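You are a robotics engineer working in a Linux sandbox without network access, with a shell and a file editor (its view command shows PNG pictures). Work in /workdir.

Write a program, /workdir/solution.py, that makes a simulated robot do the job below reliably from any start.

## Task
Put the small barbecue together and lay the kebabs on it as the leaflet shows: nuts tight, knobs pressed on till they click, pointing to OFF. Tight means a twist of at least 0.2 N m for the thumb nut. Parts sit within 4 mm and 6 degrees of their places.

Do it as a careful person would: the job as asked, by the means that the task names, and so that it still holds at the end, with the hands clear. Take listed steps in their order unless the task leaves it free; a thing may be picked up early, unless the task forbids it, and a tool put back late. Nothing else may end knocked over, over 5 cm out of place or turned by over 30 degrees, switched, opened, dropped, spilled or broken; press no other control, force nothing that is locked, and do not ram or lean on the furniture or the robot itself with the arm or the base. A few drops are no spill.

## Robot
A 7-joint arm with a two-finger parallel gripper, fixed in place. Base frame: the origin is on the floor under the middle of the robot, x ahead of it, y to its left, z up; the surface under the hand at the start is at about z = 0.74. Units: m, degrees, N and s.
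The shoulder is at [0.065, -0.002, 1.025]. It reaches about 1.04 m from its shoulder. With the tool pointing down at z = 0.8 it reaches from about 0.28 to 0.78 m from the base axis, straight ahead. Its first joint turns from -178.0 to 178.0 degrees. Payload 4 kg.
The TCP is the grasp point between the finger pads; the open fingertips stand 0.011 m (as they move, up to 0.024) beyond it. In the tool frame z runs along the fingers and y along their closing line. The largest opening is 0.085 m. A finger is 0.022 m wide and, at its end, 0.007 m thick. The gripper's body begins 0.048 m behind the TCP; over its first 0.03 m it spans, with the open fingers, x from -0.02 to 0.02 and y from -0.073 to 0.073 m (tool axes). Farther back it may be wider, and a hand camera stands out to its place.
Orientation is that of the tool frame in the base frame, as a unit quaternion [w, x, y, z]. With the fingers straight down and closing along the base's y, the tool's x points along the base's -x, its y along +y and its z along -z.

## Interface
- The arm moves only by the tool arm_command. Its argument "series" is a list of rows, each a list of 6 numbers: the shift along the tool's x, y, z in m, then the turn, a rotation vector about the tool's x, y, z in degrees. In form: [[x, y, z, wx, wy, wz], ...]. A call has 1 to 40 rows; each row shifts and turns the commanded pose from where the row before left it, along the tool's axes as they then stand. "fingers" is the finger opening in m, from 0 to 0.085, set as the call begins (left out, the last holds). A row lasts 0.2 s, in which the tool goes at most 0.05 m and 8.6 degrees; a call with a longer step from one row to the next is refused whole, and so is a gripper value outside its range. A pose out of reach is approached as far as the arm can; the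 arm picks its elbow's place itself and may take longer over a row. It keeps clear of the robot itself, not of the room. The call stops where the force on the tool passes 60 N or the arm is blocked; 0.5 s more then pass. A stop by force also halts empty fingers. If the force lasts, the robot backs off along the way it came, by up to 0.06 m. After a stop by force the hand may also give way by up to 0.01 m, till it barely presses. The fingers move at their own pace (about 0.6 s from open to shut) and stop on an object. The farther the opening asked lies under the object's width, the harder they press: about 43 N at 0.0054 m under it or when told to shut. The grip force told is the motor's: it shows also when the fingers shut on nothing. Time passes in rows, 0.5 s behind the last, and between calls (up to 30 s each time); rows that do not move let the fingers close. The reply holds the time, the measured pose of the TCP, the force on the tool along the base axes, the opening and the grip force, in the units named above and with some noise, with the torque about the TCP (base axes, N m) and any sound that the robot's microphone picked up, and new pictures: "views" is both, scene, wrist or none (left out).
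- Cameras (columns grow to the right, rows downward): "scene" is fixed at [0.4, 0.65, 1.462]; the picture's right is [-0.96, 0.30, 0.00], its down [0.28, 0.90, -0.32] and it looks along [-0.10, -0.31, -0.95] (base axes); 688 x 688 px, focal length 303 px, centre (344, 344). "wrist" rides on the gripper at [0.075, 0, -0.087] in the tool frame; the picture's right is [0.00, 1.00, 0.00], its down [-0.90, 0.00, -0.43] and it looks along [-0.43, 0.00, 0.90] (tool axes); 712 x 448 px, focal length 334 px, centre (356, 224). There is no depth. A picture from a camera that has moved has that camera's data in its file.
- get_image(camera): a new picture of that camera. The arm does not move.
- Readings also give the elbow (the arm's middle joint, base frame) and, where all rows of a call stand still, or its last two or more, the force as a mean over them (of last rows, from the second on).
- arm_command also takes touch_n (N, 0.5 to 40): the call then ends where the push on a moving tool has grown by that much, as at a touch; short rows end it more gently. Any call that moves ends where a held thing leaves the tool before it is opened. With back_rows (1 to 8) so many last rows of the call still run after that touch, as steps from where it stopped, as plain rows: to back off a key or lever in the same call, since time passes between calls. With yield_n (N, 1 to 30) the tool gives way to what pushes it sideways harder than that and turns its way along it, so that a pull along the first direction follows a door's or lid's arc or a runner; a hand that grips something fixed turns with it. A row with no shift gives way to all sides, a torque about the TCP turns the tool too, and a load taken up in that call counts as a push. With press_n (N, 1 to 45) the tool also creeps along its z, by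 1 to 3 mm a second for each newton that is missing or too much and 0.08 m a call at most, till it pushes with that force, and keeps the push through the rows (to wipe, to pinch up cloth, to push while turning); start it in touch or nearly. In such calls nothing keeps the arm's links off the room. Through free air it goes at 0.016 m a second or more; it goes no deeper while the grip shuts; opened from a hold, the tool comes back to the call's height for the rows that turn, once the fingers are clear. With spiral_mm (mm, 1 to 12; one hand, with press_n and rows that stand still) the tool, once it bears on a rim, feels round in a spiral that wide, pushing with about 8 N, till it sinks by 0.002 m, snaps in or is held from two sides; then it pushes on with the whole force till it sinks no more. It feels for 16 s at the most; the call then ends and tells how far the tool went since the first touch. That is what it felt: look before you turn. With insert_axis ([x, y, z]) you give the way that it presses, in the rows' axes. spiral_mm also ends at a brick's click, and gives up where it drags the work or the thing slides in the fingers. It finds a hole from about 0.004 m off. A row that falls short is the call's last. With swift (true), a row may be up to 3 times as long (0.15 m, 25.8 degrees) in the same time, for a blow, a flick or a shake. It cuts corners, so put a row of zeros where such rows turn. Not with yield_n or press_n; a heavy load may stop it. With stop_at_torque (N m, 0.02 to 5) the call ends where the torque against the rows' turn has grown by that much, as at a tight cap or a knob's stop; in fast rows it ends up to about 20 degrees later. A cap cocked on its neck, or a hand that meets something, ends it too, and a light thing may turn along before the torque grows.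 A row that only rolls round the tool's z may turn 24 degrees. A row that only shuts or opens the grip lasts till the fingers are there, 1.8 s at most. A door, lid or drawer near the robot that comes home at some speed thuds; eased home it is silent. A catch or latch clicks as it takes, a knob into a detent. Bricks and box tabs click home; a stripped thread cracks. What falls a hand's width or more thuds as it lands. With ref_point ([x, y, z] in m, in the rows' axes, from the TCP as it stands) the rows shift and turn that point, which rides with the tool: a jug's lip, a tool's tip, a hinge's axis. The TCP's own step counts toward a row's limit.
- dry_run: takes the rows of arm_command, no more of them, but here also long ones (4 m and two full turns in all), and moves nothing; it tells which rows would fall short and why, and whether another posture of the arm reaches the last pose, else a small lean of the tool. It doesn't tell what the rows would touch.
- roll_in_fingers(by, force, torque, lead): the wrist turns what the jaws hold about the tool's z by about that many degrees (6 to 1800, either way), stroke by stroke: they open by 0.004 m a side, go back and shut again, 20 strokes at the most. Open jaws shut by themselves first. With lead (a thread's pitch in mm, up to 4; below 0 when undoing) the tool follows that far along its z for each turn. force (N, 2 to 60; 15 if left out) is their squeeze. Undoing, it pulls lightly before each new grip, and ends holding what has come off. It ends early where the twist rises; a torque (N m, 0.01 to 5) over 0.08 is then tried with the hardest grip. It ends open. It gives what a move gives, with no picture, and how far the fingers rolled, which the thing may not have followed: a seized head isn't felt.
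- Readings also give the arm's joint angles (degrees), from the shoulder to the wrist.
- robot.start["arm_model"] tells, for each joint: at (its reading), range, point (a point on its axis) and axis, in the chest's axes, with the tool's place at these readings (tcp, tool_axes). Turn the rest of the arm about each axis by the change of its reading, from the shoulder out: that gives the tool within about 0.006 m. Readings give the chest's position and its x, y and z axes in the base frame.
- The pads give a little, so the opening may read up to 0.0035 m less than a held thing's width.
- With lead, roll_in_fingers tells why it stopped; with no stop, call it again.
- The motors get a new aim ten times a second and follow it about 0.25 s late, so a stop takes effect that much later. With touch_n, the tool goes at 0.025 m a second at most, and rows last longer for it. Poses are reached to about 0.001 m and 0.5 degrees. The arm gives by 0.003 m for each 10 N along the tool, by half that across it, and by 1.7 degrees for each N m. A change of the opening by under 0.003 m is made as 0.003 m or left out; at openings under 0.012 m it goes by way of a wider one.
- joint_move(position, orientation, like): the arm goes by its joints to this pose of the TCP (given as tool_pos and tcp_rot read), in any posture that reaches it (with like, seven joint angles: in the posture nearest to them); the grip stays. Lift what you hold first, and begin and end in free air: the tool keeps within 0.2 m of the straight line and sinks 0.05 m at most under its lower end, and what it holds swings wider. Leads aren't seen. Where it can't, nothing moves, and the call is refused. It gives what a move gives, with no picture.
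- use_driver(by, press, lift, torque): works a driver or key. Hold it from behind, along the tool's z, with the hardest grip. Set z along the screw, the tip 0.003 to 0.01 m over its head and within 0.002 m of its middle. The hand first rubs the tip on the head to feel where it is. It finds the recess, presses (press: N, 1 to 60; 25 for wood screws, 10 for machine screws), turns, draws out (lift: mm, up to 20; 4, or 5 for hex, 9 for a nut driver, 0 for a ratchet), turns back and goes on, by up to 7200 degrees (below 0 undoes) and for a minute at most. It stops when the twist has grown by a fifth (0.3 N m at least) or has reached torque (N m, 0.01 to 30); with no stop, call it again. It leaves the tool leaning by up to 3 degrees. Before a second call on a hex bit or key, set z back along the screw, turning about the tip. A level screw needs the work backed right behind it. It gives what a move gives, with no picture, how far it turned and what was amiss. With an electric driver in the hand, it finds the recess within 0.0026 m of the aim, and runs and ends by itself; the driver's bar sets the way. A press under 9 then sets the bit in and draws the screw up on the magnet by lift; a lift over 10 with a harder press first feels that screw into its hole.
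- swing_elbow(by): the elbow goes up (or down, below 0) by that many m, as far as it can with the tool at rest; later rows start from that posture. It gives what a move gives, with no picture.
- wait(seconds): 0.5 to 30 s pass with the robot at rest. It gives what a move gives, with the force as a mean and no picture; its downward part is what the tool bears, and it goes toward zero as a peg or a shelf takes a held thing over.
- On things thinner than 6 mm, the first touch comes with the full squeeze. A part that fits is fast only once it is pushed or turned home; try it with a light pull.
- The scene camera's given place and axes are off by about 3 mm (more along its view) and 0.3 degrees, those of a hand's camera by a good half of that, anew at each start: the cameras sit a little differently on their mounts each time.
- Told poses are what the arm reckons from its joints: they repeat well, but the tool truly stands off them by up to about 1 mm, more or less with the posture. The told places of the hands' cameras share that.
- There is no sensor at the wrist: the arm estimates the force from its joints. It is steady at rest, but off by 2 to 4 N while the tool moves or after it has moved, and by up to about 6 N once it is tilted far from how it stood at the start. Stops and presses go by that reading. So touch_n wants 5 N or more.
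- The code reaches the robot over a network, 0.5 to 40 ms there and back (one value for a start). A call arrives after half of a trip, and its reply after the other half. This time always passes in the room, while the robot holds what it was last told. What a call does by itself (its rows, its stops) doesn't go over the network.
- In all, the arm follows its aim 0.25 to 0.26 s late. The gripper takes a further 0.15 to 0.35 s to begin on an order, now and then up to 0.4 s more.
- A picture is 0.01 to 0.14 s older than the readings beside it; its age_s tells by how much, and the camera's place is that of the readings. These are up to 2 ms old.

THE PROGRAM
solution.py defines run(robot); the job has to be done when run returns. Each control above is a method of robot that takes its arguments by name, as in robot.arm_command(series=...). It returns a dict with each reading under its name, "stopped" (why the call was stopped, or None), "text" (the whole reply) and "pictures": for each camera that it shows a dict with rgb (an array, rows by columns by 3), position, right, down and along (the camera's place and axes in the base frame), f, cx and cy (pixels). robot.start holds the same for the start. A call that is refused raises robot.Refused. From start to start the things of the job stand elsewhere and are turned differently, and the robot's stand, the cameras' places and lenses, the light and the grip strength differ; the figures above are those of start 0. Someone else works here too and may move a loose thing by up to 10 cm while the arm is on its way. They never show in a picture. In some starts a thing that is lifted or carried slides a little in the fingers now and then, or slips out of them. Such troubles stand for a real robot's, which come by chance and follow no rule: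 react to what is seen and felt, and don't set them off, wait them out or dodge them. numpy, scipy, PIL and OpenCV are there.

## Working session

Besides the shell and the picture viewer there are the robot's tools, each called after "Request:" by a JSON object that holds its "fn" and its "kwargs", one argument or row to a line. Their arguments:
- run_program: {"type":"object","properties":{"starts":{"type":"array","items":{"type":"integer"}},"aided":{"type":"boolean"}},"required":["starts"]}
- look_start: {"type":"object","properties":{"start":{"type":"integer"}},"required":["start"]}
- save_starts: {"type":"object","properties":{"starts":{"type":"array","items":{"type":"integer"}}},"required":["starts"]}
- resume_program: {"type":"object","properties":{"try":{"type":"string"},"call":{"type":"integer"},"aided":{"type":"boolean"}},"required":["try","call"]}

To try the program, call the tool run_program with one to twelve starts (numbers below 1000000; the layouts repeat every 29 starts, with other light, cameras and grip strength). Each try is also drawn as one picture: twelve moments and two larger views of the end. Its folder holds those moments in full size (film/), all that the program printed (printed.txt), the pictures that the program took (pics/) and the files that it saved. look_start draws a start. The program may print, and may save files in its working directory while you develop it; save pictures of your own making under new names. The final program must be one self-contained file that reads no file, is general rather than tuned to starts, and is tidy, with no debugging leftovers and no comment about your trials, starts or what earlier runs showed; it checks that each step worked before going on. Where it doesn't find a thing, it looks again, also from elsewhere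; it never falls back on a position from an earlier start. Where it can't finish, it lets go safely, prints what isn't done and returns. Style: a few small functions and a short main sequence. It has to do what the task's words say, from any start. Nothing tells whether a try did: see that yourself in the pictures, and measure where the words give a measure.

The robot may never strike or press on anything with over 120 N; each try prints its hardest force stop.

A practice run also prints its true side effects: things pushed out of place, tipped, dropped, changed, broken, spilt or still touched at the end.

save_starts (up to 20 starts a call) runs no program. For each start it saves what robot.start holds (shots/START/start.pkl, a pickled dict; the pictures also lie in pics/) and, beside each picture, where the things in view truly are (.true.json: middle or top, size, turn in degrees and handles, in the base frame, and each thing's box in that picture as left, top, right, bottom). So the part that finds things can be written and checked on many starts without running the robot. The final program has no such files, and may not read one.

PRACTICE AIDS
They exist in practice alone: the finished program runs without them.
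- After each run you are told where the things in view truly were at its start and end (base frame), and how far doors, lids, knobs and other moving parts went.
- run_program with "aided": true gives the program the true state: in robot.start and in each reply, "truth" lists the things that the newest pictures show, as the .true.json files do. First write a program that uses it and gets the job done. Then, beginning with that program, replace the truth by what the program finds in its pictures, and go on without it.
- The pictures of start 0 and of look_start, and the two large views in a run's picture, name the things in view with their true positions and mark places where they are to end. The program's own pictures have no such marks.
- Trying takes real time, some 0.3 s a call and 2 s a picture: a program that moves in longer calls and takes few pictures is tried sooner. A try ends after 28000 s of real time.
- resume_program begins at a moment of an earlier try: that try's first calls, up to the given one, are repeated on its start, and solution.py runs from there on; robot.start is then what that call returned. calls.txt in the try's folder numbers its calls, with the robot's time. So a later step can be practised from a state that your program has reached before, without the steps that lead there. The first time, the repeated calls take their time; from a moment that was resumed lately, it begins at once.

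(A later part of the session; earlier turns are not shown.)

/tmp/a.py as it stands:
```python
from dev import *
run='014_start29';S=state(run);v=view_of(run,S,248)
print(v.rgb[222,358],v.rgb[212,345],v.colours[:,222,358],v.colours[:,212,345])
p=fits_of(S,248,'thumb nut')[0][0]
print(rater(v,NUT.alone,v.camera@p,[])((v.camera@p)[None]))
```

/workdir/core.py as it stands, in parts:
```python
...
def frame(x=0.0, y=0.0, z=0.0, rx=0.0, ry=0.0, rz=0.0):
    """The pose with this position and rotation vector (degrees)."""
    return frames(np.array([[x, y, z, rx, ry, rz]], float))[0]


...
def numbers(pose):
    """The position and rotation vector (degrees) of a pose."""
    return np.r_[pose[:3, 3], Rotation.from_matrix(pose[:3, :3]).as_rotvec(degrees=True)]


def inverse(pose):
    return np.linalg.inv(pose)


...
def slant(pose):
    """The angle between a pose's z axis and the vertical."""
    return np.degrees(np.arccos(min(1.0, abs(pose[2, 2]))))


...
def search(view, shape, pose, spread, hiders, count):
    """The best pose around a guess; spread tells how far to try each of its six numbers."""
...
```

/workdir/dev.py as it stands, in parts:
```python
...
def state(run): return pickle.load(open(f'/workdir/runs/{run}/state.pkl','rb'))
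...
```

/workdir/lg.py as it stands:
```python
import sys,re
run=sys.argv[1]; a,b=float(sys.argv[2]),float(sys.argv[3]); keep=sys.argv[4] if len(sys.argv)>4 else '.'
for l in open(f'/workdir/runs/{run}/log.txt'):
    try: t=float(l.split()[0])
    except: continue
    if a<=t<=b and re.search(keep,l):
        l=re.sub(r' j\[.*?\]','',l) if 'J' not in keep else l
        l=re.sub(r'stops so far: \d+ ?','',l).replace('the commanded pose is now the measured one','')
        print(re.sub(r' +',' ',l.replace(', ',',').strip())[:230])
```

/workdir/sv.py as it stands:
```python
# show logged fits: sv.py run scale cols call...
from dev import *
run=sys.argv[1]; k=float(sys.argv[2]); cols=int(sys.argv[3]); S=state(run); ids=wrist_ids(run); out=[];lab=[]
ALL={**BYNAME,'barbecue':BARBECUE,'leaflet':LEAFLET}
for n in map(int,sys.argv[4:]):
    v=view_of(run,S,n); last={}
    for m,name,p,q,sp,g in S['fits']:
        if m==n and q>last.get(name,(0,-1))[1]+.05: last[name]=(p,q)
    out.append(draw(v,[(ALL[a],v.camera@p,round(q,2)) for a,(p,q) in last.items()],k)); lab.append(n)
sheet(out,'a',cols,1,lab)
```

```bash
cd /workdir && cp /tmp/a.py a.py && python3 a.py; python3 sv.py 014_start55 1.2 2 68 75 82 63; python3 lg.py 014_start55 158 215 | grep -v "fit.*barbecue" | tail -42
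```

```text
[251 246 166] [250 246 173] [  0  64   0  95   0   0   0 187] [  0 150   0  47   0   0   0 187]
[[0.69607843]
 [0.97375502]]
180.2 recover left flame cover
182.7 #99 arm_ 5 {'fingers': 0.061} p[0.7454,0.5684,0.7895] F[0.1,0.1,-1.3] g0.0608/0.1
184.8 #100 arm_ 8 {} p[0.7455,0.5685,0.8698] F[0.6,-0.7,-2.4] g0.0608/0.1
186.8 #101 arm_ 5 {'fingers': 0.085} p[0.7454,0.5686,0.8698] F[0.7,-0.7,-2.6] g0.0848/0.1
186.8 pick left flame cover
186.8 find left flame cover
186.8 found [778.0,569.2,740.0,0.0,0.0,175.9] grasp [27.5,0.9,29.3,71.7,11.3,161.1] 11.4
188.2 #103 arm_ 3 {} p[0.7484,0.568,0.9103] F[0.3,-0.5,-0.8] g0.0848/0.1
188.2 find left flame cover
188.2 found [778.1,569.6,740.0,0.0,0.0,176.0] grasp [27.5,0.9,29.3,71.7,11.3,161.1] 11.4
190.4 #105 arm_ 5 {'fingers': 0.061} p[0.7482,0.5681,0.9099] F[0.2,-0.6,-0.8] g0.0608/0.1
191.9 #106 arm_ 5 {} p[0.7499,0.5702,0.8148] F[1.2,-1.3,-1.2] g0.0608/0.0
193.2 #108 arm_ 3 {} p[0.75,0.5699,0.7998] F[1.2,-1.5,-0.4] g0.0608/0.0
194.1 #109 arm_ 2 {} p[0.7499,0.5699,0.7983] F[0.7,-1.3,-0.5] g0.0608/0.1
195.0 #110 arm_ 2 {} p[0.7498,0.5702,0.7998] F[0.7,-1.4,-1.1] g0.0608/0.0
197.1 #111 arm_ 8 {'touch_n': 10} p[0.7495,0.5702,0.7692] F[-0.3,-0.2,-1.8] g0.0608/0.1
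199.0 #112 arm_ 5 {'fingers': 0.0} p[0.7495,0.5702,0.7693] F[0.2,0.1,-1.6] g0.0508/40.8
200.7 #113 arm_ 6 {} p[0.7495,0.5701,0.7889] F[-0.3,-0.5,-3.6] g0.0508/40.6
200.7 inspect
200.7 fit 114 flame cover [-0.1,-1.5,0.2,0.3,-0.4,-0.3] 0.91
200.7 fit 114 flame cover [-0.3,-1.7,-0.3,-0.0,-0.1,-0.4] 0.91
200.7 line_up left flame cover
204.9 #115 arm_ 17 {} p[0.6272,0.2857,0.9091] F[-0.4,0.7,-2.2] g0.0508/40.8
208.2 #116 join 0 {'position': [0.6271766032556406,0.28547046291459,0.9091],'orientation': [-0.09392123285499823,0.9096758222096795,0.03277057787696299,0.40323044246652645],'like': [33.26899244702603,30.0,0.0,80.0,0.0,70.0,-22.590
209.1 #117 arm_ 2 {} p[0.627,0.2854,0.8918] F[0.5,-0.6,-1.7] g0.0508/40.8
209.1 inspect
209.1 fit 118 flame cover [0.1,-0.1,-0.1,-0.2,0.1,-0.1] 1.0
209.1 fit 118 flame cover [0.2,-0.2,-0.1,-0.4,0.2,-0.2] 1.0
210.4 #119 arm_ 3 {} p[0.6272,0.2855,0.8623] F[1.0,-0.7,-0.3] g0.0508/40.7
210.4 inspect
210.4 fit 120 flame cover [-1.5,0.0,0.5,-0.3,1.2,-0.1] 1.0
210.4 fit 120 flame cover [-0.2,-0.0,0.7,-0.5,2.4,-0.4] 1.0
211.5 #121 arm_ 2 {} p[0.6255,0.2846,0.8626] F[1.1,-0.5,-0.5] g0.0508/40.7
211.5 inspect
211.5 fit 122 flame cover [-0.4,0.0,0.4,-0.2,1.1,-0.2] 1.0
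211.5 fit 122 flame cover [1.1,0.0,0.6,-0.5,2.4,-0.4] 1.0
211.5 insert
213.2 #123 arm_ 13 {'touch_n': 8} p[0.6256,0.2845,0.8525] F[0.3,-1.0,0.2] g0.0504/40.5 stopped in row 5: the force on the tool changed by as much as was asked; the commanded pose now lies on the row's line,as far along as the tool
213.2 SETBACK in insert it does not go into its seat
213.2 recover left flame cover
214.9 #124 arm_ 5 {} p[0.625,0.2848,0.9052] F[0.0,0.2,-2.6] g0.0504/40.5
214.9 set_down left flame cover
```

View /workdir/v/a.png

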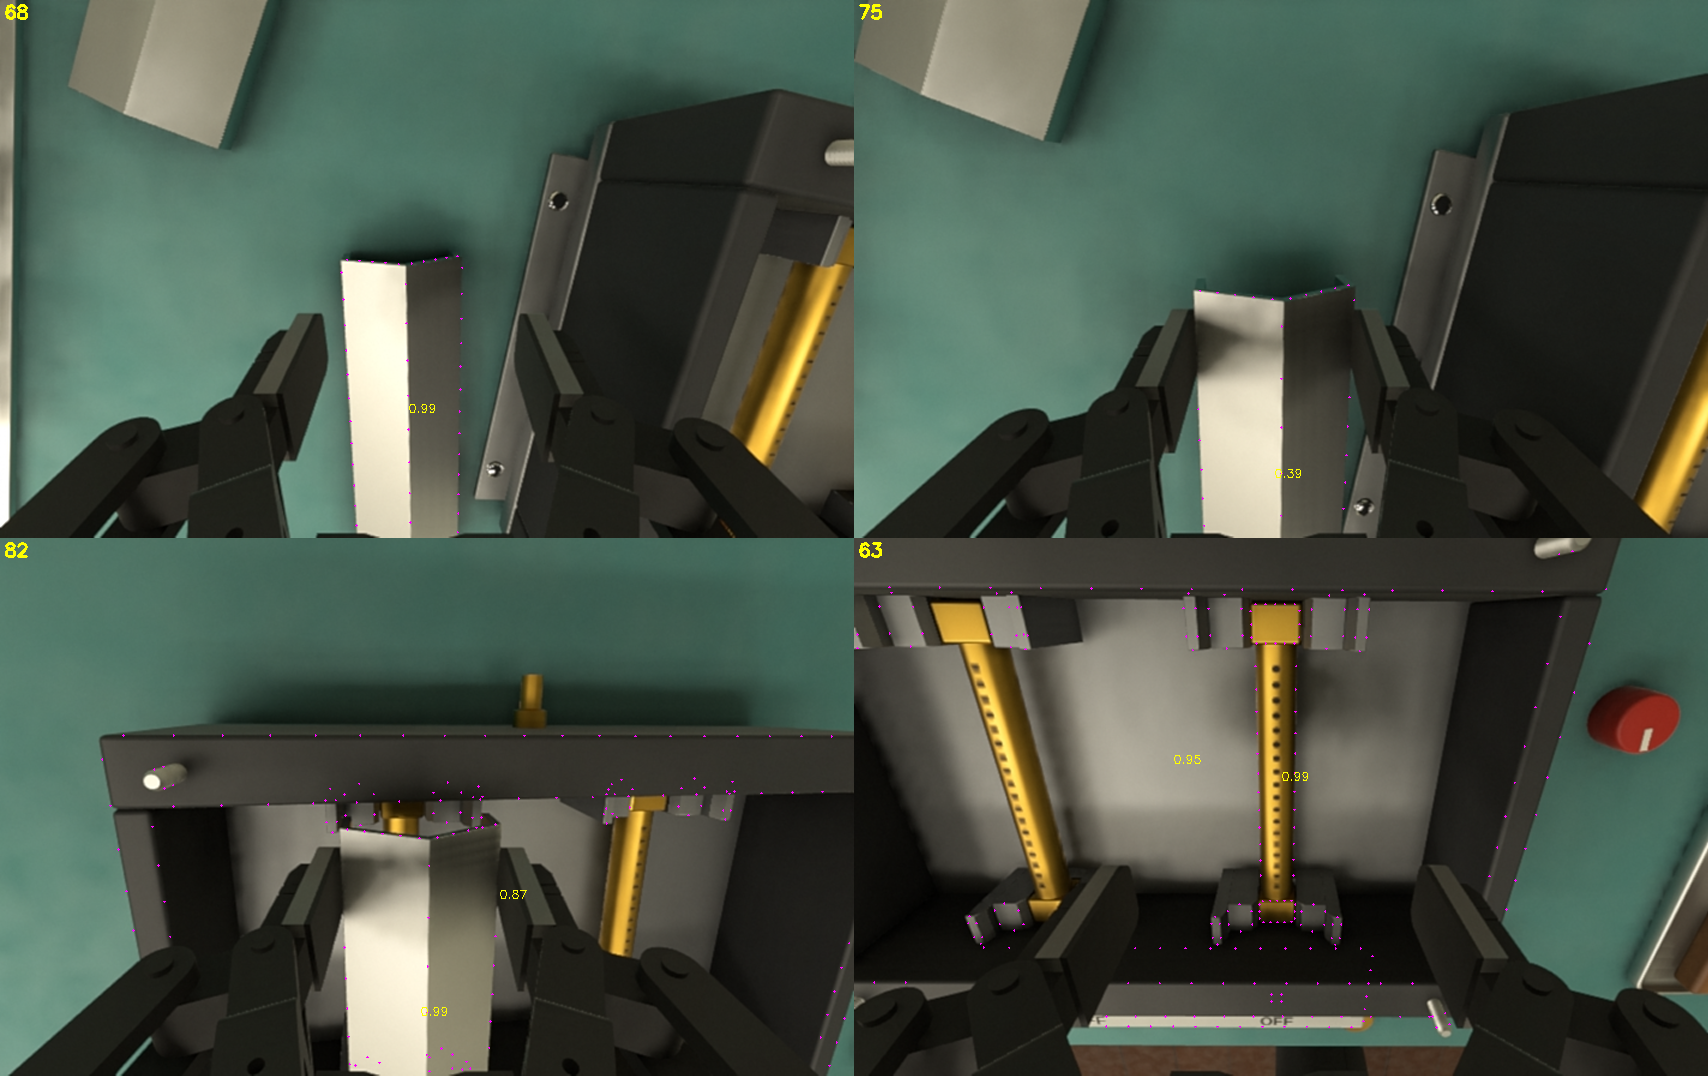

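```bash
cd /workdir && head -c 700 shots/0/pics/000_scene.true.json; cat > t10.py <<'E'
from dev import *
import re
for s in (29,34,38,40,41,43,44,45,53,54,55,56):
    run=f'014_start{s}';S=state(run)
    log=open(f'runs/{run}/log.txt').read().split('\n')
    F=[(n,a,p,q,sp,g) for n,a,p,q,sp,g in S['fits'] if a!='barbecue']
    ev=[];cur=None;grasp=None
    for l in log:
        m=re.search(r'grasp (\[.*?\])',l)
        if m: grasp=eval(m.group(1))
        if re.search(r'^ *[\d.]+ pick',l): cur=dict(ns=[],res='?'); ev.append(cur); mode=None
        if re.search(r'^ *[\d.]+ inspect',l): mode='i'; cur['grasp']=grasp
        if re.search(r'^ *[\d.]+ (confirm|set_down)',l): mode=None; cur['done']=1
        m=re.search(r'fit (\d+) (?!barb)',l)
        if m and mode=='i' and not cur.get('done') and int(m.group(1)) not in cur['ns']: cur['ns'].append(int(m.group(1)))
        if ' left [' in l: cur['res']='ok'
        if 'SETBACK in insert' in l: cur['res']='CAUGHT'
        if 'askew' in l: cur['res']='ASKEW'
    for e in ev:
        if not e['ns']: continue
        ff=[f for f in F if f[0] in e['ns'] and f[4][1]<0.003 and f[4][2]>0]
        name=ff[0][1]; g0=ff[0][5]; near,far=ff[-2:]
        last=far if far[3]>near[3]+.08 else near
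        d=numbers(inverse(g0)@last[2])*[1e3,1e3,1e3,1,1,1]
        if name.split()[0] in sys.argv[1:]:
            g=frame(0,0,0,*e['grasp'][3:])
            print(s,name[:6],e['ns'][0],'x',round(e['grasp'][0]),'slant',round(slant(g)),len(e['ns']),d.round(1).tolist(),round(last[3],2),e['res'])
E
python3 t10.py burner flame
```

```text
{"time_s": 0.0, "things": [{"name": "burner tube", "centre": [0.206, 0.519, 0.75], "size": [0.02, 0.159, 0.02], "yaw": 141.0, "tilt": 0, "foot_top_z": [0.74, 0.76], "box": [389, 334, 417, 398]}, {"name": "flame cover", "centre": [0.164, 0.64, 0.754], "size": [0.05, 0.159, 0.027], "yaw": -33.0, "tilt": 0, "foot_top_z": [0.74, 0.767], "box": [421, 373, 456, 446]}, {"name": "burner tube", "centre": [0.072, 0.47, 0.75], "size": [0.02, 0.159, 0.02], "yaw": -38.0, "tilt": 0, "foot_top_z": [0.74, 0.76], "box": [433, 303, 459, 362]}, {"name": "flame cover", "centre": [0.327, 0.713, 0.754], "size": [0.05, 0.159, 0.027], "yaw": -33.0, "tilt": 0, "foot_top_z": [0.74, 0.767], "box": [364, 424, 403, 505]29 burner 39 x 0 slant 0 5 [-0.3, 0.2, 0.1, 0.4, 0.1, -0.1] 0.98 ok
29 burner 65 x 0 slant 8 3 [-0.2, -0.7, 0.5, 0.1, 0.4, 0.0] 0.97 ok
29 flame  88 x 0 slant 0 3 [-0.7, 0.2, -0.7, 0.4, 0.6, -0.3] 0.99 ok
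29 flame  117 x -3 slant 18 6 [-0.7, 0.2, 0.8, 0.3, 0.7, -0.2] 1.0 ok
34 burner 35 x 0 slant 0 6 [0.3, -0.2, 0.3, 0.0, -0.4, -0.1] 1.0 ok
34 burner 66 x 0 slant 0 6 [0.3, -0.2, 0.8, 0.2, -0.1, -0.0] 1.0 ok
34 flame  93 x 0 slant 0 4 [-2.6, -0.1, -0.9, 0.4, 0.4, -0.0] 1.0 ok
34 flame  117 x 0 slant 0 3 [-3.3, -0.1, -1.1, 0.6, 0.6, 0.1] 1.0 ok
38 burner 37 x 0 slant 0 3 [1.0, 0.2, 0.1, 0.4, 0.2, -0.0] 1.0 ok
38 burner 59 x 0 slant 0 3 [-0.3, 0.2, 1.1, -0.1, -0.2, 0.1] 1.0 ok
38 flame  80 x 20 slant 0 4 [-0.4, 0.1, 0.5, 0.0, 1.0, 0.3] 1.0 ok
38 flame  104 x 20 slant 0 3 [-0.2, 0.2, 0.9, 0.2, 0.4, 0.1] 1.0 ok
40 burner 35 x 0 slant 0 3 [-0.3, -0.4, -0.3, -0.2, -0.4, -0.1] 0.99 ok
40 burner 56 x 0 slant 0 5 [0.1, 0.5, 0.2, 0.3, -0.3, 0.0] 1.0 ok
40 flame  80 x 0 slant 0 3 [-0.6, 0.4, -0.9, 0.1, -0.0, -0.1] 1.0 ok
40 flame  101 x -61 slant 6 3 [-1.4, -0.2, -1.4, -0.3, -0.2, 0.2] 1.0 CAUGHT
40 flame  126 x 0 slant 0 6 [0.3, -0.5, -1.1, -0.4, 0.0, -0.0] 1.0 ok
41 burner 34 x 0 slant 0 4 [-0.6, -0.0, 0.1, -0.6, 0.0, 0.1] 1.0 ok
41 burner 58 x 0 slant 0 6 [-0.6, -0.0, -0.1, -0.7, 0.1, 0.0] 1.0 ok
41 flame  86 x 1 slant 6 4 [-0.2, 0.1, -0.9, -0.2, -0.0, -0.1] 0.63 ok
41 flame  110 x 4 slant 24 4 [0.7, 0.1, -1.1, -0.3, -0.3, 0.3] 1.0 ok
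43 burner 34 x 0 slant 0 3 [0.3, 0.1, 0.3, -0.9, -0.1, 0.0] 0.96 ok
43 burner 54 x 0 slant 0 3 [0.1, 0.1, 0.7, -0.9, -0.2, -0.1] 0.98 ok
43 flame  90 x 0 slant 0 5 [0.0, 0.0, -0.9, -0.0, -0.1, 0.3] 1.0 ok
43 flame  115 x 20 slant 0 1 [-0.5, 0.1, -1.1, 0.4, -0.1, 0.0] 0.99 ?
43 flame  130 x 20 slant 0 5 [-0.8, 0.1, -0.9, 0.4, 0.3, -0.1] 1.0 ok
44 burner 43 x 0 slant 0 4 [0.0, -0.3, -0.6, -1.4, 0.1, 0.1] 0.98 ok
44 burner 68 x 0 slant 0 3 [1.7, 0.0, 0.0, 0.4, -0.5, -0.2] 1.0 ok
44 flame  91 x 0 slant 0 4 [-0.0, -0.0, -1.0, 0.2, 0.3, 0.1] 1.0 ok
44 flame  122 x 75 slant 6 1 [-0.3, -0.1, -1.3, 0.2, 0.4, -0.0] 0.99 ?
44 flame  140 x 0 slant 0 4 [0.4, -0.0, -1.2, 0.3, 0.2, -0.2] 1.0 ok
45 burner 35 x 0 slant 0 4 [-0.1, 0.1, -0.2, 0.4, 0.8, 0.0] 1.0 ok
45 burner 59 x 0 slant 0 3 [-0.1, -0.1, 0.1, -0.4, -0.8, -0.0] 0.99 ok
45 flame  81 x 0 slant 0 5 [0.4, -0.1, -0.7, -0.4, -0.2, 0.1] 0.97 ok
45 flame  106 x -41 slant 6 3 [0.8, -0.2, 0.3, -0.3, -0.6, -0.2] 0.99 ok
53 burner 34 x 0 slant 0 3 [-0.4, -0.2, 1.0, -0.0, 0.6, -0.0] 1.0 ok
53 burner 55 x 0 slant 0 3 [0.7, 0.2, 0.0, 0.3, -0.5, -0.0] 1.0 ok
53 flame  77 x 0 slant 0 3 [0.3, 0.1, -0.5, 0.3, 0.3, -0.1] 0.92 ok
53 flame  99 x 0 slant 0 1 [-0.4, 0.1, -0.7, 0.2, 0.3, -0.0] 0.93 ?
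54 burner 44 x 0 slant 0 3 [1.0, 0.6, 0.5, 0.4, -0.5, 0.0] 1.0 ok
54 burner 67 x -6 slant 25 3 [-1.3, 2.1, -1.0, -0.4, 0.8, -0.1] 1.0 CAUGHT
54 burner 94 x -20 slant 0 5 [-0.5, 0.6, 0.6, 0.1, -0.2, 0.2] 1.0 ok
54 flame  121 x 0 slant 0 6 [-3.3, 0.5, -1.0, 0.1, 0.0, -0.1] 0.96 ok
54 flame  150 x 59 slant 6 4 [-0.4, 0.8, 0.1, 0.4, 0.3, -0.2] 0.94 CAUGHT
54 flame  178 x 0 slant 0 4 [-0.3, 0.5, -1.3, 0.0, 0.1, -0.1] 0.99 ok
55 burner 32 x 0 slant 0 3 [-0.1, 0.3, 1.3, 0.0, -0.5, -0.1] 1.0 ok
55 burner 53 x 0 slant 0 3 [0.4, 0.3, -0.3, 0.3, 0.4, -0.2] 1.0 ok
55 flame  75 x 58 slant 14 4 [-0.7, -0.4, 0.4, 0.5, -0.5, -0.4] 0.99 CAUGHT
55 flame  114 x 28 slant 48 4 [-2.0, -1.6, 1.0, -0.4, 2.0, -0.7] 1.0 CAUGHT
55 flame  145 x 0 slant 0 3 [0.1, -0.3, -0.4, -0.6, 0.3, -0.3] 0.99 CAUGHT
55 flame  173 x 0 slant 0 3 [-0.4, 0.2, -0.8, 0.0, 0.2, 0.2] 0.99 CAUGHT
55 flame  198 x 0 slant 0 6 [-0.4, -0.3, -1.0, -0.3, -0.4, -0.0] 0.99 CAUGHT
55 flame  230 x 0 slant 0 3 [-0.3, 0.3, -0.5, 0.2, 0.3, -0.1] 0.99 CAUGHT
55 flame  255 x 0 slant 0 4 [0.2, -0.3, -1.0, -0.5, -0.1, -0.1] 1.0 CAUGHT
56 burner 33 x 0 slant 0 5 [-0.5, -0.0, 0.5, 0.8, 0.3, -0.1] 1.0 ok
56 burner 59 x -1 slant 6 3 [0.1, -0.2, 0.8, 0.1, 0.1, -0.1] 1.0 ok
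56 flame  81 x -2 slant 12 3 [-1.7, -0.1, -1.5, 0.5, 0.6, 0.2] 1.0 ok
56 flame  104 x -21 slant 10 3 [1.2, -1.5, -1.3, 0.6, 0.5, 0.1] 0.87 ok
```

```bash
cd /workdir && python3 lg.py 014_start43 132 142 | cut -c1-260; echo; python3 lg.py 014_start43 183 196; echo;  python3 lg.py 014_start43 527 536; echo; python3 lg.py 014_start53 172 186; grep -h "heard\|left the tool" runs/014_*/log.txt | grep -v snap | cut -c1-30,200-420
```

```text
132.4 #71 arm_ 2 {} p[0.3904,0.4589,0.7942] F[-0.1,-0.5,1.8] g0.0611/0.0
133.3 #72 arm_ 2 {} p[0.3905,0.4589,0.7942] F[0.1,-0.6,1.7] g0.0611/0.0
135.2 #73 arm_ 7 {'touch_n': 10} p[0.3905,0.4584,0.7644] F[0.0,-1.5,0.4] g0.0611/0.0
137.1 #74 arm_ 5 {'fingers': 0.0} p[0.3905,0.4584,0.7647] F[-1.0,-1.2,1.6] g0.0499/45.4
138.8 #75 arm_ 6 {} p[0.3907,0.4586,0.7847] F[-2.7,0.5,1.0] g0.039/1.4 stopped in row 6: the held thing left the tool;
138.8 inspect
138.8 SETBACK in inspect it slipped out of the jaws
138.8 SETBACK in pick it slipped out of the jaws
138.8 recover left flame cover
140.9 #76 arm_ 5 {'fingers': 0.061} p[0.3907,0.4587,0.7849] F[0.1,-0.3,1.3] g0.0611/0.0

183.2 #110 arm_ 2 {} p[0.5204,0.4132,0.7942] F[-1.8,-0.9,1.6] g0.0611/0.1
184.1 #111 arm_ 2 {} p[0.5203,0.4133,0.7944] F[-1.9,-1.0,1.7] g0.0611/0.0
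186.0 #112 arm_ 7 {'touch_n': 10} p[0.5204,0.4133,0.7651] F[-0.1,-0.3,0.2] g0.0611/0.1
188.0 #113 arm_ 5 {'fingers': 0.0} p[0.5203,0.4134,0.7653] F[-1.8,-2.3,1.2] g0.0499/45.5
189.7 #114 arm_ 6 {} p[0.5198,0.4132,0.7857] F[-1.6,-1.0,-0.7] g0.0499/46.1
189.7 inspect
189.7 fit 115 flame cover [-0.5,0.1,-1.1,0.4,-0.1,0.0] 0.99
189.7 fit 115 flame cover [-0.4,0.2,-1.4,0.8,-0.3,0.0] 1.0
189.7 line_up right flame cover
191.2 #116 arm_ 18 {} p[0.5202,0.4131,0.8754] F[-1.7,-1.7,1.7] g0.0349/2.6 stopped in row 4: the held thing left the tool;
191.2 SETBACK in line_up stopped in row 4: the held thing left the tool;
191.2 recover right flame cover
193.7 #117 arm_ 5 {'fingers': 0.061} p[0.5204,0.4131,0.8757] F[-1.6,-1.7,1.8] g0.0608/0.1
195.6 #118 arm_ 7 {} p[0.5203,0.4126,0.9556] F[-1.3,-1.0,1.0] g0.0608/0.0

527.3 #225 arm_ 2 {} p[0.3032,0.0803,0.7982] F[-2.6,0.1,0.6] g0.0368/0.1
529.4 #226 arm_ 8 {'touch_n': 10} p[0.3025,0.0809,0.7678] F[-0.8,-0.5,1.6] g0.0368/0.0
531.4 #227 arm_ 5 {'fingers': 0.0} p[0.3025,0.081,0.7679] F[-0.6,-0.3,1.7] g0.0259/46.0
532.8 #228 arm_ 5 {} p[0.3031,0.0807,0.788] F[0.6,-0.6,0.8] g0.0/36.6 stopped in row 5: the held thing left the tool;
532.8 inspect
532.8 SETBACK in inspect it slipped out of the jaws
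532.8 SETBACK in pick it slipped out of the jaws
532.8 recover back right thumb nut
534.9 #229 arm_ 5 {'fingers': 0.037} p[0.3031,0.0807,0.788] F[0.6,-0.4,0.8] g0.0368/0.0

172.2 #95 arm_ 2 {} p[0.4996,0.5391,0.7945] F[-1.7,0.4,2.8] g0.0612/0.0
174.2 #96 arm_ 7 {'touch_n': 10} p[0.4996,0.539,0.7643] F[-1.4,2.0,1.0] g0.0612/0.1
176.3 #97 arm_ 5 {'fingers': 0.0} p[0.4996,0.5391,0.7648] F[-1.4,1.4,2.1] g0.05/46.6
178.1 #98 arm_ 6 {} p[0.4994,0.5394,0.785] F[-2.4,0.0,-0.5] g0.05/46.4
178.1 inspect
178.1 fit 99 flame cover [-0.4,0.1,-0.7,0.2,0.3,-0.0] 0.93
178.1 fit 99 flame cover [-0.4,0.1,-0.9,0.3,0.3,-0.1] 0.93
178.1 line_up right flame cover
180.3 #100 arm_ 19 {} p[0.5268,0.4821,0.9046] F[-1.8,0.7,2.1] g0.0245/2.6 heard: thud stopped in row 8: the held thing left the tool;
180.3 SETBACK in line_up stopped in row 8: the held thing left the tool;
180.3 recover right flame cover
182.6 #101 arm_ 5 {'fingers': 0.061} p[0.5268,0.4819,0.905] F[-1.7,0.2,1.9] g0.0609/0.1
184.6 #102 arm_ 7 {} p[0.5268,0.4819,0.9847] F[-2.0,1.0,0.9] g0.0609/0.0
 1349.7   #421 arm_ 7 {'touch_ose is now the measured one
  138.8   #75 arm_ 6 {} p[0.39e measured one
  191.2   #116 arm_ 18 {} p[0.w the measured one
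  191.2 SETBACK in line_up sto
  532.8   #228 arm_ 5 {} p[0.3e measured one
  180.3   #100 arm_ 19 {} p[0.pose is now the measured one
  180.3 SETBACK in line_up sto
  148.7   #84 arm_ 5 {} p[0.71ow the measured one
```

```bash
cd /workdir && python3 t10.py skewer lamb chicken | cut -c1-90
```

```text
29 skewer 146 x 0 slant 0 4 [0.1, 0.3, 0.7, 0.5, 0.2, 0.1] 0.89 ok
29 skewer 170 x 0 slant 0 3 [-0.0, 0.1, 0.5, 0.2, 0.2, 0.2] 0.87 ok
34 skewer 137 x -3 slant 12 6 [-0.6, -0.2, -0.3, -0.3, 0.3, 0.1] 0.95 ok
34 skewer 166 x -54 slant 18 6 [-1.0, -0.1, -0.8, -0.4, 0.6, -0.0] 1.0 ok
34 lamb k 401 x -90 slant 0 3 [-0.8, -0.5, -11.5, 0.0, 5.3, -0.2] 0.61 ok
34 lamb k 424 x -90 slant 0 6 [-1.5, -0.3, -0.2, 0.1, 0.3, -0.1] 0.36 ok
38 skewer 125 x 0 slant 0 3 [-0.6, 0.3, 0.6, 0.4, 0.6, 0.1] 0.86 ok
38 skewer 147 x 0 slant 0 3 [0.2, 0.1, 1.2, -0.0, 0.4, 0.2] 0.85 ok
38 lamb k 384 x -90 slant 0 4 [0.9, 0.3, -4.6, -0.0, 3.3, 0.1] 0.79 ok
38 lamb k 408 x -90 slant 0 6 [0.0, 0.1, -5.8, 0.3, 3.3, 0.1] 0.0 CAUGHT
40 skewer 153 x 0 slant 0 4 [-0.3, 0.5, -0.3, 0.2, 0.3, 0.1] 0.94 ok
40 skewer 176 x 0 slant 0 3 [-0.0, -0.3, -0.4, 0.0, -0.3, 0.2] 0.92 ok
40 lamb k 434 x -90 slant 0 6 [-1.0, 0.2, -0.7, -0.1, 0.3, -0.1] 0.96 ok
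40 lamb k 462 x -94 slant 18 6 [-1.3, 0.0, -9.0, -1.3, 3.4, -0.2] 0.93 ok
40 chicke 490 x -90 slant 0 3 [2.6, 0.4, -4.0, -0.2, 2.9, 0.1] 0.91 ASKEW
40 chicke 514 x -90 slant 0 6 [-0.9, 0.5, -0.9, -0.1, 0.4, 0.2] 0.91 ok
40 chicke 543 x -96 slant 25 3 [0.5, -0.7, -1.0, 0.1, -0.4, 0.2] 0.97 ok
41 skewer 132 x 0 slant 0 6 [-0.3, 0.3, -0.2, 0.5, -0.5, 0.1] 0.96 ok
41 skewer 159 x 0 slant 16 3 [0.4, 0.1, -0.3, 0.4, -0.6, 0.0] 0.9 ok
41 lamb k 395 x -90 slant 0 5 [-0.8, 0.1, -4.1, -0.5, 1.9, 0.1] 0.92 ok
41 lamb k 422 x -90 slant 0 5 [-1.3, 0.1, -4.0, -0.1, 1.5, 0.1] 0.95 ok
41 chicke 449 x -90 slant 0 3 [-2.6, -0.6, -4.2, -2.5, 9.6, -0.0] 0.9 CAUGHT
41 chicke 476 x -90 slant 0 4 [2.6, 0.3, -2.9, 0.3, 2.5, 0.3] 0.96 ok
41 chicke 501 x -90 slant 0 3 [2.1, 0.2, -3.7, -0.3, 2.8, 0.2] 0.87 ASKEW
41 chicke 526 x -90 slant 0 3 [-0.3, 0.0, -1.5, -0.0, 0.3, 0.0] 0.92 ok
43 skewer 156 x 0 slant 0 3 [-0.4, 0.1, -1.4, 0.4, 0.5, 0.0] 0.87 ok
43 skewer 177 x 0 slant 0 3 [-0.4, 0.1, -0.8, 0.4, 0.5, 0.0] 0.85 ok
44 skewer 165 x 0 slant 0 5 [0.4, -0.2, -0.8, -0.4, 0.2, 0.1] 0.94 ok
44 skewer 193 x -1 slant 6 5 [0.2, -0.3, -0.0, -0.7, 0.4, 0.1] 0.9 ok
44 lamb k 444 x -90 slant 0 6 [1.9, 0.2, -4.3, 0.5, 2.7, 0.2] 0.88 ok
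44 lamb k 477 x -90 slant 0 3 [-0.4, -0.0, -6.4, 0.0, 3.5, 0.1] 0.95 ok
44 chicke 503 x -90 slant 0 4 [-0.6, 0.0, -1.3, 0.0, 0.7, 0.0] 0.94 ok
44 chicke 532 x -90 slant 0 5 [2.3, 0.4, -4.2, 0.5, 3.0, 0.2] 0.87 ASKEW
44 chicke 564 x -90 slant 0 4 [-0.4, 0.0, -1.4, 0.0, 0.2, 0.0] 0.94 ok
45 skewer 128 x 0 slant 0 6 [-0.6, 0.2, 0.8, 0.7, -0.3, 0.0] 0.95 ok
45 skewer 155 x 0 slant 0 5 [0.3, 0.1, -0.1, 0.6, -0.5, 0.0] 0.96 ok
45 lamb k 409 x -90 slant 0 3 [-1.0, 0.2, -4.0, 0.0, 1.9, 0.1] 0.61 ok
45 lamb k 432 x -90 slant 0 3 [-0.9, -0.2, -0.6, 0.0, 0.7, -0.1] 0.89 ok
45 chicke 455 x -90 slant 0 4 [-0.4, 0.2, -1.1, -0.0, 1.1, 0.0] 0.96 ok
45 chicke 482 x -90 slant 0 6 [2.2, 0.3, -2.8, -0.2, 2.5, 0.1] 0.95 ok
54 skewer 203 x 0 slant 0 4 [-0.3, 0.4, -0.4, -0.4, 0.6, 0.1] 0.85 ok
54 skewer 229 x -3 slant 12 5 [-0.1, 0.4, -0.2, -0.6, 0.4, 0.2] 0.9 ok
54 lamb k 474 x -90 slant 0 3 [-1.0, 0.7, -0.8, -0.1, 0.9, 0.1] 0.92 ok
54 lamb k 496 x -90 slant 0 4 [-1.2, 0.3, -6.6, -0.3, 4.7, 0.0] 0.96 ok
54 chicke 520 x -90 slant 0 4 [-1.1, 0.6, -0.4, -0.1, 0.3, 0.1] 0.93 ok
54 chicke 542 x -90 slant 0 5 [-1.1, 0.7, -0.8, -0.2, 0.6, 0.2] 0.72 ok
56 skewer 126 x 0 slant 0 3 [-0.8, -0.1, 0.1, 0.3, 0.6, -0.0] 0.9 ok
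56 skewer 147 x 0 slant 0 5 [-0.2, -0.2, 0.2, 0.4, 0.4, 0.0] 0.83 ok
56 lamb k 371 x -90 slant 0 6 [0.5, -0.3, -4.7, -0.1, 2.8, 0.0] 0.73 ok
56 lamb k 403 x -90 slant 0 6 [1.2, -0.5, -5.4, -0.4, 3.0, -0.1] 0.82 ok
56 chicke 435 x -90 slant 0 6 [-0.9, -0.3, -2.5, 0.1, 1.2, -0.0] 0.92 ok
56 chicke 466 x -90 slant 0 6 [2.9, -0.2, -4.5, 0.1, 3.2, -0.0] 0.9 ASKEW
56 chicke 496 x -90 slant 0 5 [2.5, -0.1, -3.4, 0.3, 2.5, 0.0] 0.84 ok
```

```bash
cd /workdir && python3 lg.py 014_start38 1322 1362 | grep -v "fit.*barbecue"; python3 sv.py 014_start38 1.2 2 408 412 416 420
```

```text
1323.5 #399 arm_ 5 {'fingers': 0.033} p[0.5759,-0.0849,0.9124] F[1.3,1.7,1.6] g0.0331/0.0
1325.0 #400 arm_ 5 {} p[0.5783,-0.0848,0.8165] F[0.7,2.2,-0.7] g0.0331/0.0
1326.0 #402 arm_ 2 {} p[0.5777,-0.0855,0.8026] F[0.1,0.8,0.4] g0.0331/0.1
1326.9 #403 arm_ 2 {} p[0.5782,-0.0849,0.8017] F[-0.7,1.1,0.2] g0.0331/0.0
1328.8 #404 arm_ 7 {'touch_n': 10} p[0.5776,-0.0848,0.7724] F[0.5,0.7,0.5] g0.0331/0.0
1330.7 #405 arm_ 5 {'fingers': 0.023} p[0.5776,-0.0849,0.7723] F[0.5,0.6,0.5] g0.0232/0.0
1332.6 #406 arm_ 5 {'fingers': 0.015} p[0.5777,-0.0849,0.7724] F[0.6,0.6,0.5] g0.0173/11.8
1334.3 #407 arm_ 6 {} p[0.5777,-0.0849,0.792] F[1.0,0.9,-0.8] g0.0173/12.1
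1334.3 inspect
1334.3 fit 408 lamb kebab [0.5,-0.1,-0.2,0.0,1.1,-0.1] 0.84
1334.3 fit 408 lamb kebab [-0.8,0.5,-5.8,0.2,3.3,0.2] 0.95
1334.3 line_up inner left lamb kebab
1341.1 #409 arm_ 27 {} p[0.3375,0.2225,0.9122] F[-3.7,-4.4,-1.0] g0.0192/24.2
1342.0 #410 arm_ 2 {} p[0.337,0.2233,0.9114] F[-7.7,-6.9,1.6] g0.0196/26.1
1342.0 inspect
1342.0 fit 411 lamb kebab [0.2,0.4,0.4,-0.1,0.4,-0.1] 0.0
1342.0 fit 411 lamb kebab [2.5,-0.2,8.1,0.3,-9.0,-0.2] 0.0
1343.5 #412 arm_ 4 {} p[0.3333,0.2234,0.8796] F[-16.9,-10.2,3.5] g0.0204/30.2
1343.5 inspect
1343.5 fit 413 lamb kebab [-2.0,-0.2,0.0,0.0,-0.1,0.0] 0.0
1343.5 fit 413 lamb kebab [15.1,-0.8,-0.1,-3.0,-9.3,0.7] 0.0
1344.6 #414 arm_ 2 {} p[0.3439,0.2276,0.8811] F[-8.7,-5.6,1.2] g0.0173/17.6
1344.6 inspect
1344.6 fit 415 lamb kebab [-1.9,-0.7,0.1,0.1,0.1,0.2] 0.0
1344.6 fit 415 lamb kebab [-4.5,-1.3,6.1,1.3,12.2,0.1] 0.0
1346.4 #416 arm_ 2 {} p[0.3436,0.2274,0.8811] F[-0.8,-1.8,-1.4] g0.0173/9.5
1346.4 inspect
1346.4 fit 417 lamb kebab [-3.7,-0.2,-0.0,0.0,-0.0,0.1] 0.0
1346.4 fit 417 lamb kebab [-12.5,1.2,1.6,-0.5,-7.1,-0.1] 0.0
1347.6 #418 arm_ 2 {} p[0.3408,0.2251,0.8808] F[-0.6,0.0,-0.4] g0.0161/5.7
1347.6 inspect
1347.6 fit 419 lamb kebab [0.8,-0.4,0.0,0.1,0.0,-0.0] 0.0
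1347.6 fit 419 lamb kebab [10.2,0.1,7.6,0.0,-6.0,-0.1] 0.0
1349.2 #420 arm_ 2 {} p[0.3394,0.2231,0.8806] F[-1.5,-2.4,0.5] g0.0137/48.9
1349.2 insert
1349.7 #421 arm_ 7 {'touch_n': 8} p[0.3404,0.2258,0.8772] F[0.3,0.8,-0.4] g0.0173/0.1 stopped in row 2: the held thing left the tool;
1349.7 SETBACK in insert it does not go into its seat
1349.7 recover inner left lamb kebab
1351.6 #422 arm_ 5 {'fingers': 0.033} p[0.3403,0.2257,0.8772] F[0.2,0.9,-0.5] g0.0331/0.1
1353.5 #423 arm_ 7 {} p[0.3406,0.2254,0.9577] F[1.0,1.0,0.3] g0.0331/0.0
1355.8 #424 arm_ 5 {'fingers': 0.085} p[0.3406,0.2254,0.9577] F[1.0,0.9,0.2] g0.0852/0.0
1355.8 pick inner left lamb kebab
1355.8 find inner left lamb kebab
1358.4 #426 arm_ 10 {} p[0.3757,0.2224,1.0704] F[1.2,-1.3,-2.1] g0.0852/0.0
1359.3 #427 arm_ 2 {} p[0.3749,0.2239,1.0694] F[1.7,-1.2,-1.8] g0.0852/0.1Traceback (most recent call last):
  File "/workdir/sv.py", line 6, in <module>
    v=view_of(run,S,n); last={}
  File "/workdir/dev.py", line 28, in view_of
    v=S['views'][n]; return View(picture_of(run,S,n),v['tool'],S['mount'],v['gap'])
      ~~~~~~~~~~^^^
KeyError: 412
```

```bash
cd /workdir && python3 sv.py 014_start38 1.2 2 401 408 411 413 >/dev/null;  python3 lg.py 014_start38 1334 1342 "J|arm_" | cut -c1-200
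```

```text
1334.3 #407 arm_ 6 {} p[0.5777,-0.0849,0.792] F[1.0,0.9,-0.8] g0.0173/12.1 j[-9.5,45.3,-0.2,88.9,0.3,45.7,73.5]
1341.1 #409 arm_ 27 {} p[0.3375,0.2225,0.9122] F[-3.7,-4.4,-1.0] g0.0192/24.2 j[38.4,14.7,-0.5,117.2,0.6,45.2,-0.3]
1342.0 #410 arm_ 2 {} p[0.337,0.2233,0.9114] F[-7.7,-6.9,1.6] g0.0196/26.1 j[38.5,14.8,-0.6,117.4,0.8,44.8,0.1]
```

View /workdir/v/a.png

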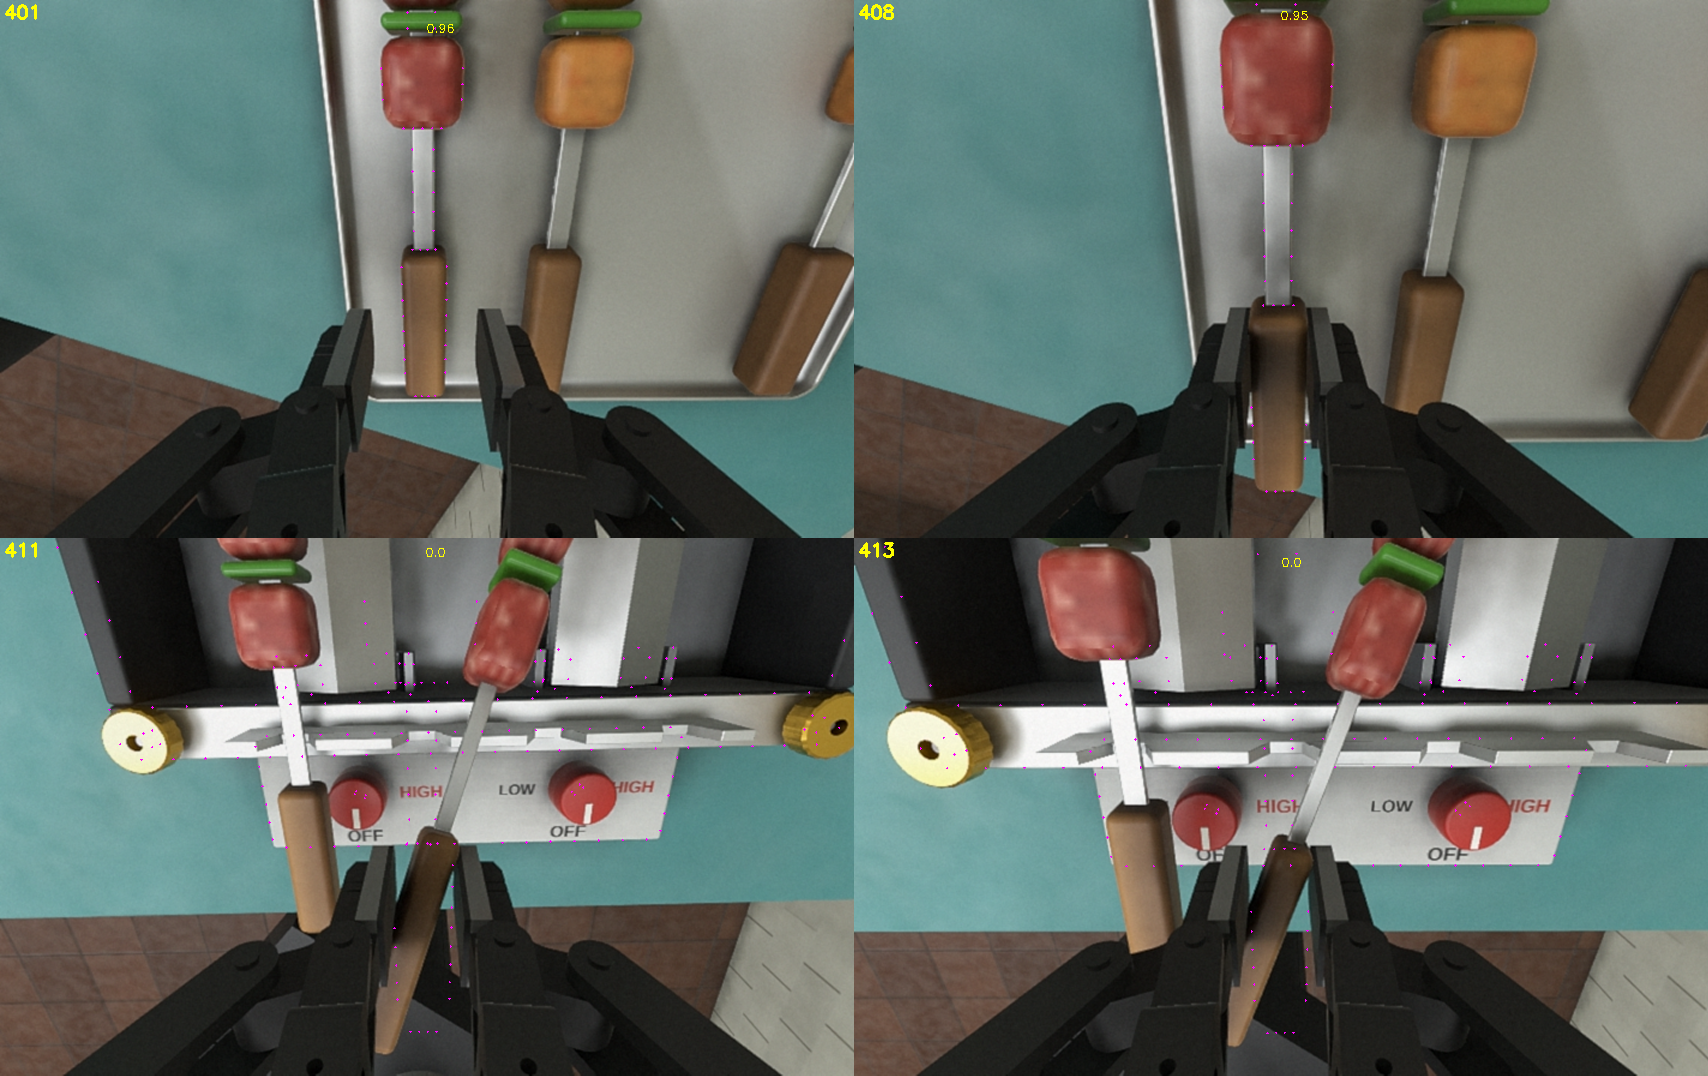

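```bash
cd /workdir && cat > t11.py <<'E'
import re,glob
for f in sorted(glob.glob('runs/01[2-9]_*/log.txt')):
    out=None
    for l in open(f):
        if re.search(r'pick .*kebab',l):
            if out: print(out)
            out=f[5:16]+' '
        if out is None: continue
        m=re.search(r"'fingers': (0.01\d+)\}.* g([\d.]+)/([\d.]+)",l)
        if m: out+=f' ask{m.group(1)}:{m.group(2)}/{m.group(3)}'; pend=[]
        m=re.search(r"fit \d+ \w+ kebab (\[.*\]) ([\d.]+)",l)
        if m and 'conf' not in out:
            pend.append((eval(m.group(1)),float(m.group(2))))
            if len(pend)==2:
                a,b=pend; c=b if b[1]>a[1]+.08 else a; pend=[]
                out+=f' {c[0][4]}({c[1]:.1f})'
        if ' confirm' in l: out+=' conf'; pend=[]
        m=re.search(r"fit \d+ \w+ kebab (\[.*\]) ([\d.]+)",l)
        if m and out.endswith('conf'): out+=' '+str(eval(m.group(1))[0])
    if out: print(out)
E
python3 t11.py; grep -l -i "broke" runs/*/printed.txt | head
```

```text
014_start34  ask0.015:0.0173/9.2 ask0.0138:0.0173/14.5 0.2(0.9) 0.2(0.4) 5.1(0.6) conf 0.7
014_start34  ask0.015:0.0177/7.4 ask0.0138:0.0173/14.1 0.3(0.6) 0.3(0.4) 2.0(0.4) 0.3(0.3) 0.3(0.3) 0.3(0.4) conf -1.1
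014_start34  ask0.015:0.0143/0.0 ask0.0138:0.0136/0.0 ask0.0126:0.0122/0.1
014_start34  ask0.015:0.015/0.0 ask0.0138:0.0136/0.1 ask0.0126:0.0129/0.0
014_start34  ask0.015:0.0153/0.0 ask0.0138:0.0139/0.0 ask0.0126:0.0119/0.1
014_start34  ask0.015:0.015/0.0 ask0.0138:0.0136/0.0 ask0.0126:0.0129/0.1
014_start34  ask0.015:0.0156/0.0 ask0.0138:0.0136/0.0 ask0.0126:0.0122/0.1
014_start34  ask0.015:0.015/0.2 ask0.0138:0.0136/0.1 ask0.0126:0.0129/0.1
014_start34  ask0.015:0.0153/0.2 ask0.0138:0.0139/0.0 ask0.0126:0.0119/0.1
014_start34  ask0.015:0.015/0.0 ask0.0138:0.0136/0.1 ask0.0126:0.0129/0.0
014_start38  ask0.015:0.0168/14.9 0.7(0.9) 2.8(0.8) -0.1(0.8) -0.1(0.8) conf -1.4
014_start38  ask0.015:0.0173/11.8 3.3(0.9) 0.4(0.0) -0.1(0.0) 0.1(0.0) -0.0(0.0) 0.0(0.0)
014_start38 
014_start38 
014_start38 
014_start38 
014_start38 
014_start38 
014_start38 
014_start40  ask0.015:0.0168/16.7 -0.0(0.8) 0.1(0.9) 0.1(0.9) 0.0(0.9) 0.0(0.9) 0.0(1.0) conf 2.8
014_start40  ask0.015:0.0168/15.7 -0.1(0.9) 5.1(1.0) -1.6(1.0) -0.2(0.9) 0.1(0.9) 0.1(0.9) conf -1.0
014_start40  ask0.015:0.0168/16.1 0.1(0.9) 2.8(1.0) 0.0(0.9) conf -3.9 conf
014_start40  ask0.015:0.0168/16.6 0.0(0.8) 0.0(0.9) 0.1(0.9) 0.1(0.9) 0.1(0.9) 0.1(0.9) conf 0.9
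014_start40  ask0.015:0.0172/13.4 -0.1(0.9) -0.3(1.0) 0.0(1.0) conf -0.4
014_start41  ask0.015:0.0167/15.6 5.1(0.9) -3.1(0.9) -0.0(0.9) -0.0(0.9) -0.1(0.9) conf 0.3
014_start41  ask0.015:0.0173/15.1 2.2(0.8) 1.3(1.0) -0.0(0.9) 0.0(1.0) -0.0(0.9) conf 0.4
014_start41  ask0.015:0.0167/15.7 10.2(0.8) -0.1(0.9) -0.6(0.9) -1.9(0.9)
014_start41  ask0.015:0.0167/15.5 2.3(0.9) 0.0(1.0) 0.1(1.0) 0.1(1.0) conf -3.1
014_start41  ask0.015:0.0167/16.2 1.9(0.9) 0.9(1.0) -0.0(0.9) conf -3.6 conf
014_start41  ask0.015:0.0173/15.4 -0.0(0.9) 0.2(0.9) 0.1(0.9) conf -0.5
014_start44  ask0.015:0.0172/8.9 ask0.0138:0.0172/10.1 ask0.0126:0.0172/14.5 0.3(0.9) 0.3(0.9) 0.2(0.9) 0.2(0.9) 1.7(1.0) -0.0(0.9) conf -2.3
014_start44  ask0.015:0.0172/7.6 ask0.0138:0.0172/10.9 ask0.0126:0.0172/13.9 2.7(0.9) 0.6(0.9) 0.2(0.9) conf 0.7
014_start44  ask0.015:0.0172/7.7 ask0.0138:0.0172/10.3 ask0.0126:0.0172/14.4 0.3(0.8) 0.2(0.9) 0.1(0.9) 0.1(0.9) conf -0.3
014_start44  ask0.015:0.0172/9.2 ask0.0138:0.0172/11.2 ask0.0126:0.0172/13.6 0.2(0.4) 3.0(1.0) -0.1(0.8) 0.1(0.9) -0.1(0.9) conf -4.1 conf
014_start44  ask0.015:0.0172/9.4 ask0.0138:0.0172/10.6 ask0.0126:0.0172/14.4 -0.1(0.9) 0.1(0.9) 0.2(0.9) 0.1(0.9) conf -0.3
014_start45  ask0.015:0.0173/12.6 2.6(0.9) 0.0(0.8) -0.7(0.6) conf -1.7
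014_start45  ask0.015:0.0173/11.6 0.3(0.6) 0.5(0.9) 0.2(0.9) conf 0.2
014_start45  ask0.015:0.0173/12.4 0.7(0.8) 0.2(0.9) 0.1(1.0) 0.1(1.0) conf -0.9
014_start45  ask0.015:0.0173/10.8 ask0.0138:0.0173/17.3 1.7(0.8) 0.5(1.0) 0.2(0.9) 0.1(1.0) -0.1(1.0) 0.1(0.9) conf -2.7
014_start54  ask0.015:0.0173/12.3 0.5(0.8) 0.2(0.9) 0.1(0.9) conf 0.9
014_start54  ask0.015:0.0173/12.6 0.2(0.5) 4.6(0.9) 0.0(0.9) 0.2(1.0) conf -0.1
014_start54  ask0.015:0.0173/11.9 0.3(0.6) 0.2(0.9) 0.1(0.9) 0.1(0.9) conf -0.3
014_start54  ask0.015:0.0173/12.4 -1.2(0.5) 0.6(0.7) 0.4(0.8) 0.1(0.7) 0.2(0.7) conf 0.7
014_start56  ask0.015:0.0172/10.8 ask0.0138:0.0168/17.1 0.2(0.9) 0.2(0.8) 0.1(0.8) 0.1(0.8) 2.4(0.8) -1.2(0.7) conf -1.9
014_start56  ask0.015:0.0172/10.3 ask0.0138:0.0168/16.9 0.4(0.8) 0.1(0.8) 3.1(0.9) -1.6(0.6) -0.6(0.8) 0.0(0.8) conf -1.6
014_start56  ask0.015:0.0172/10.7 ask0.0138:0.0168/17.6 0.4(0.9) 0.3(0.9) 0.2(0.9) 0.1(0.9) 0.1(0.9) 0.1(0.9) conf -0.5
014_start56  ask0.015:0.0172/11.3 ask0.0138:0.0168/16.8 0.1(0.9) 2.8(0.9) 0.0(0.9) 0.1(0.9) 0.1(0.9) 0.0(0.9) conf -4.2 conf
014_start56  ask0.015:0.0172/12.5 2.6(1.0) -0.1(0.9) 0.2(0.9) -0.1(0.9) -0.1(0.8) conf -2.3
```

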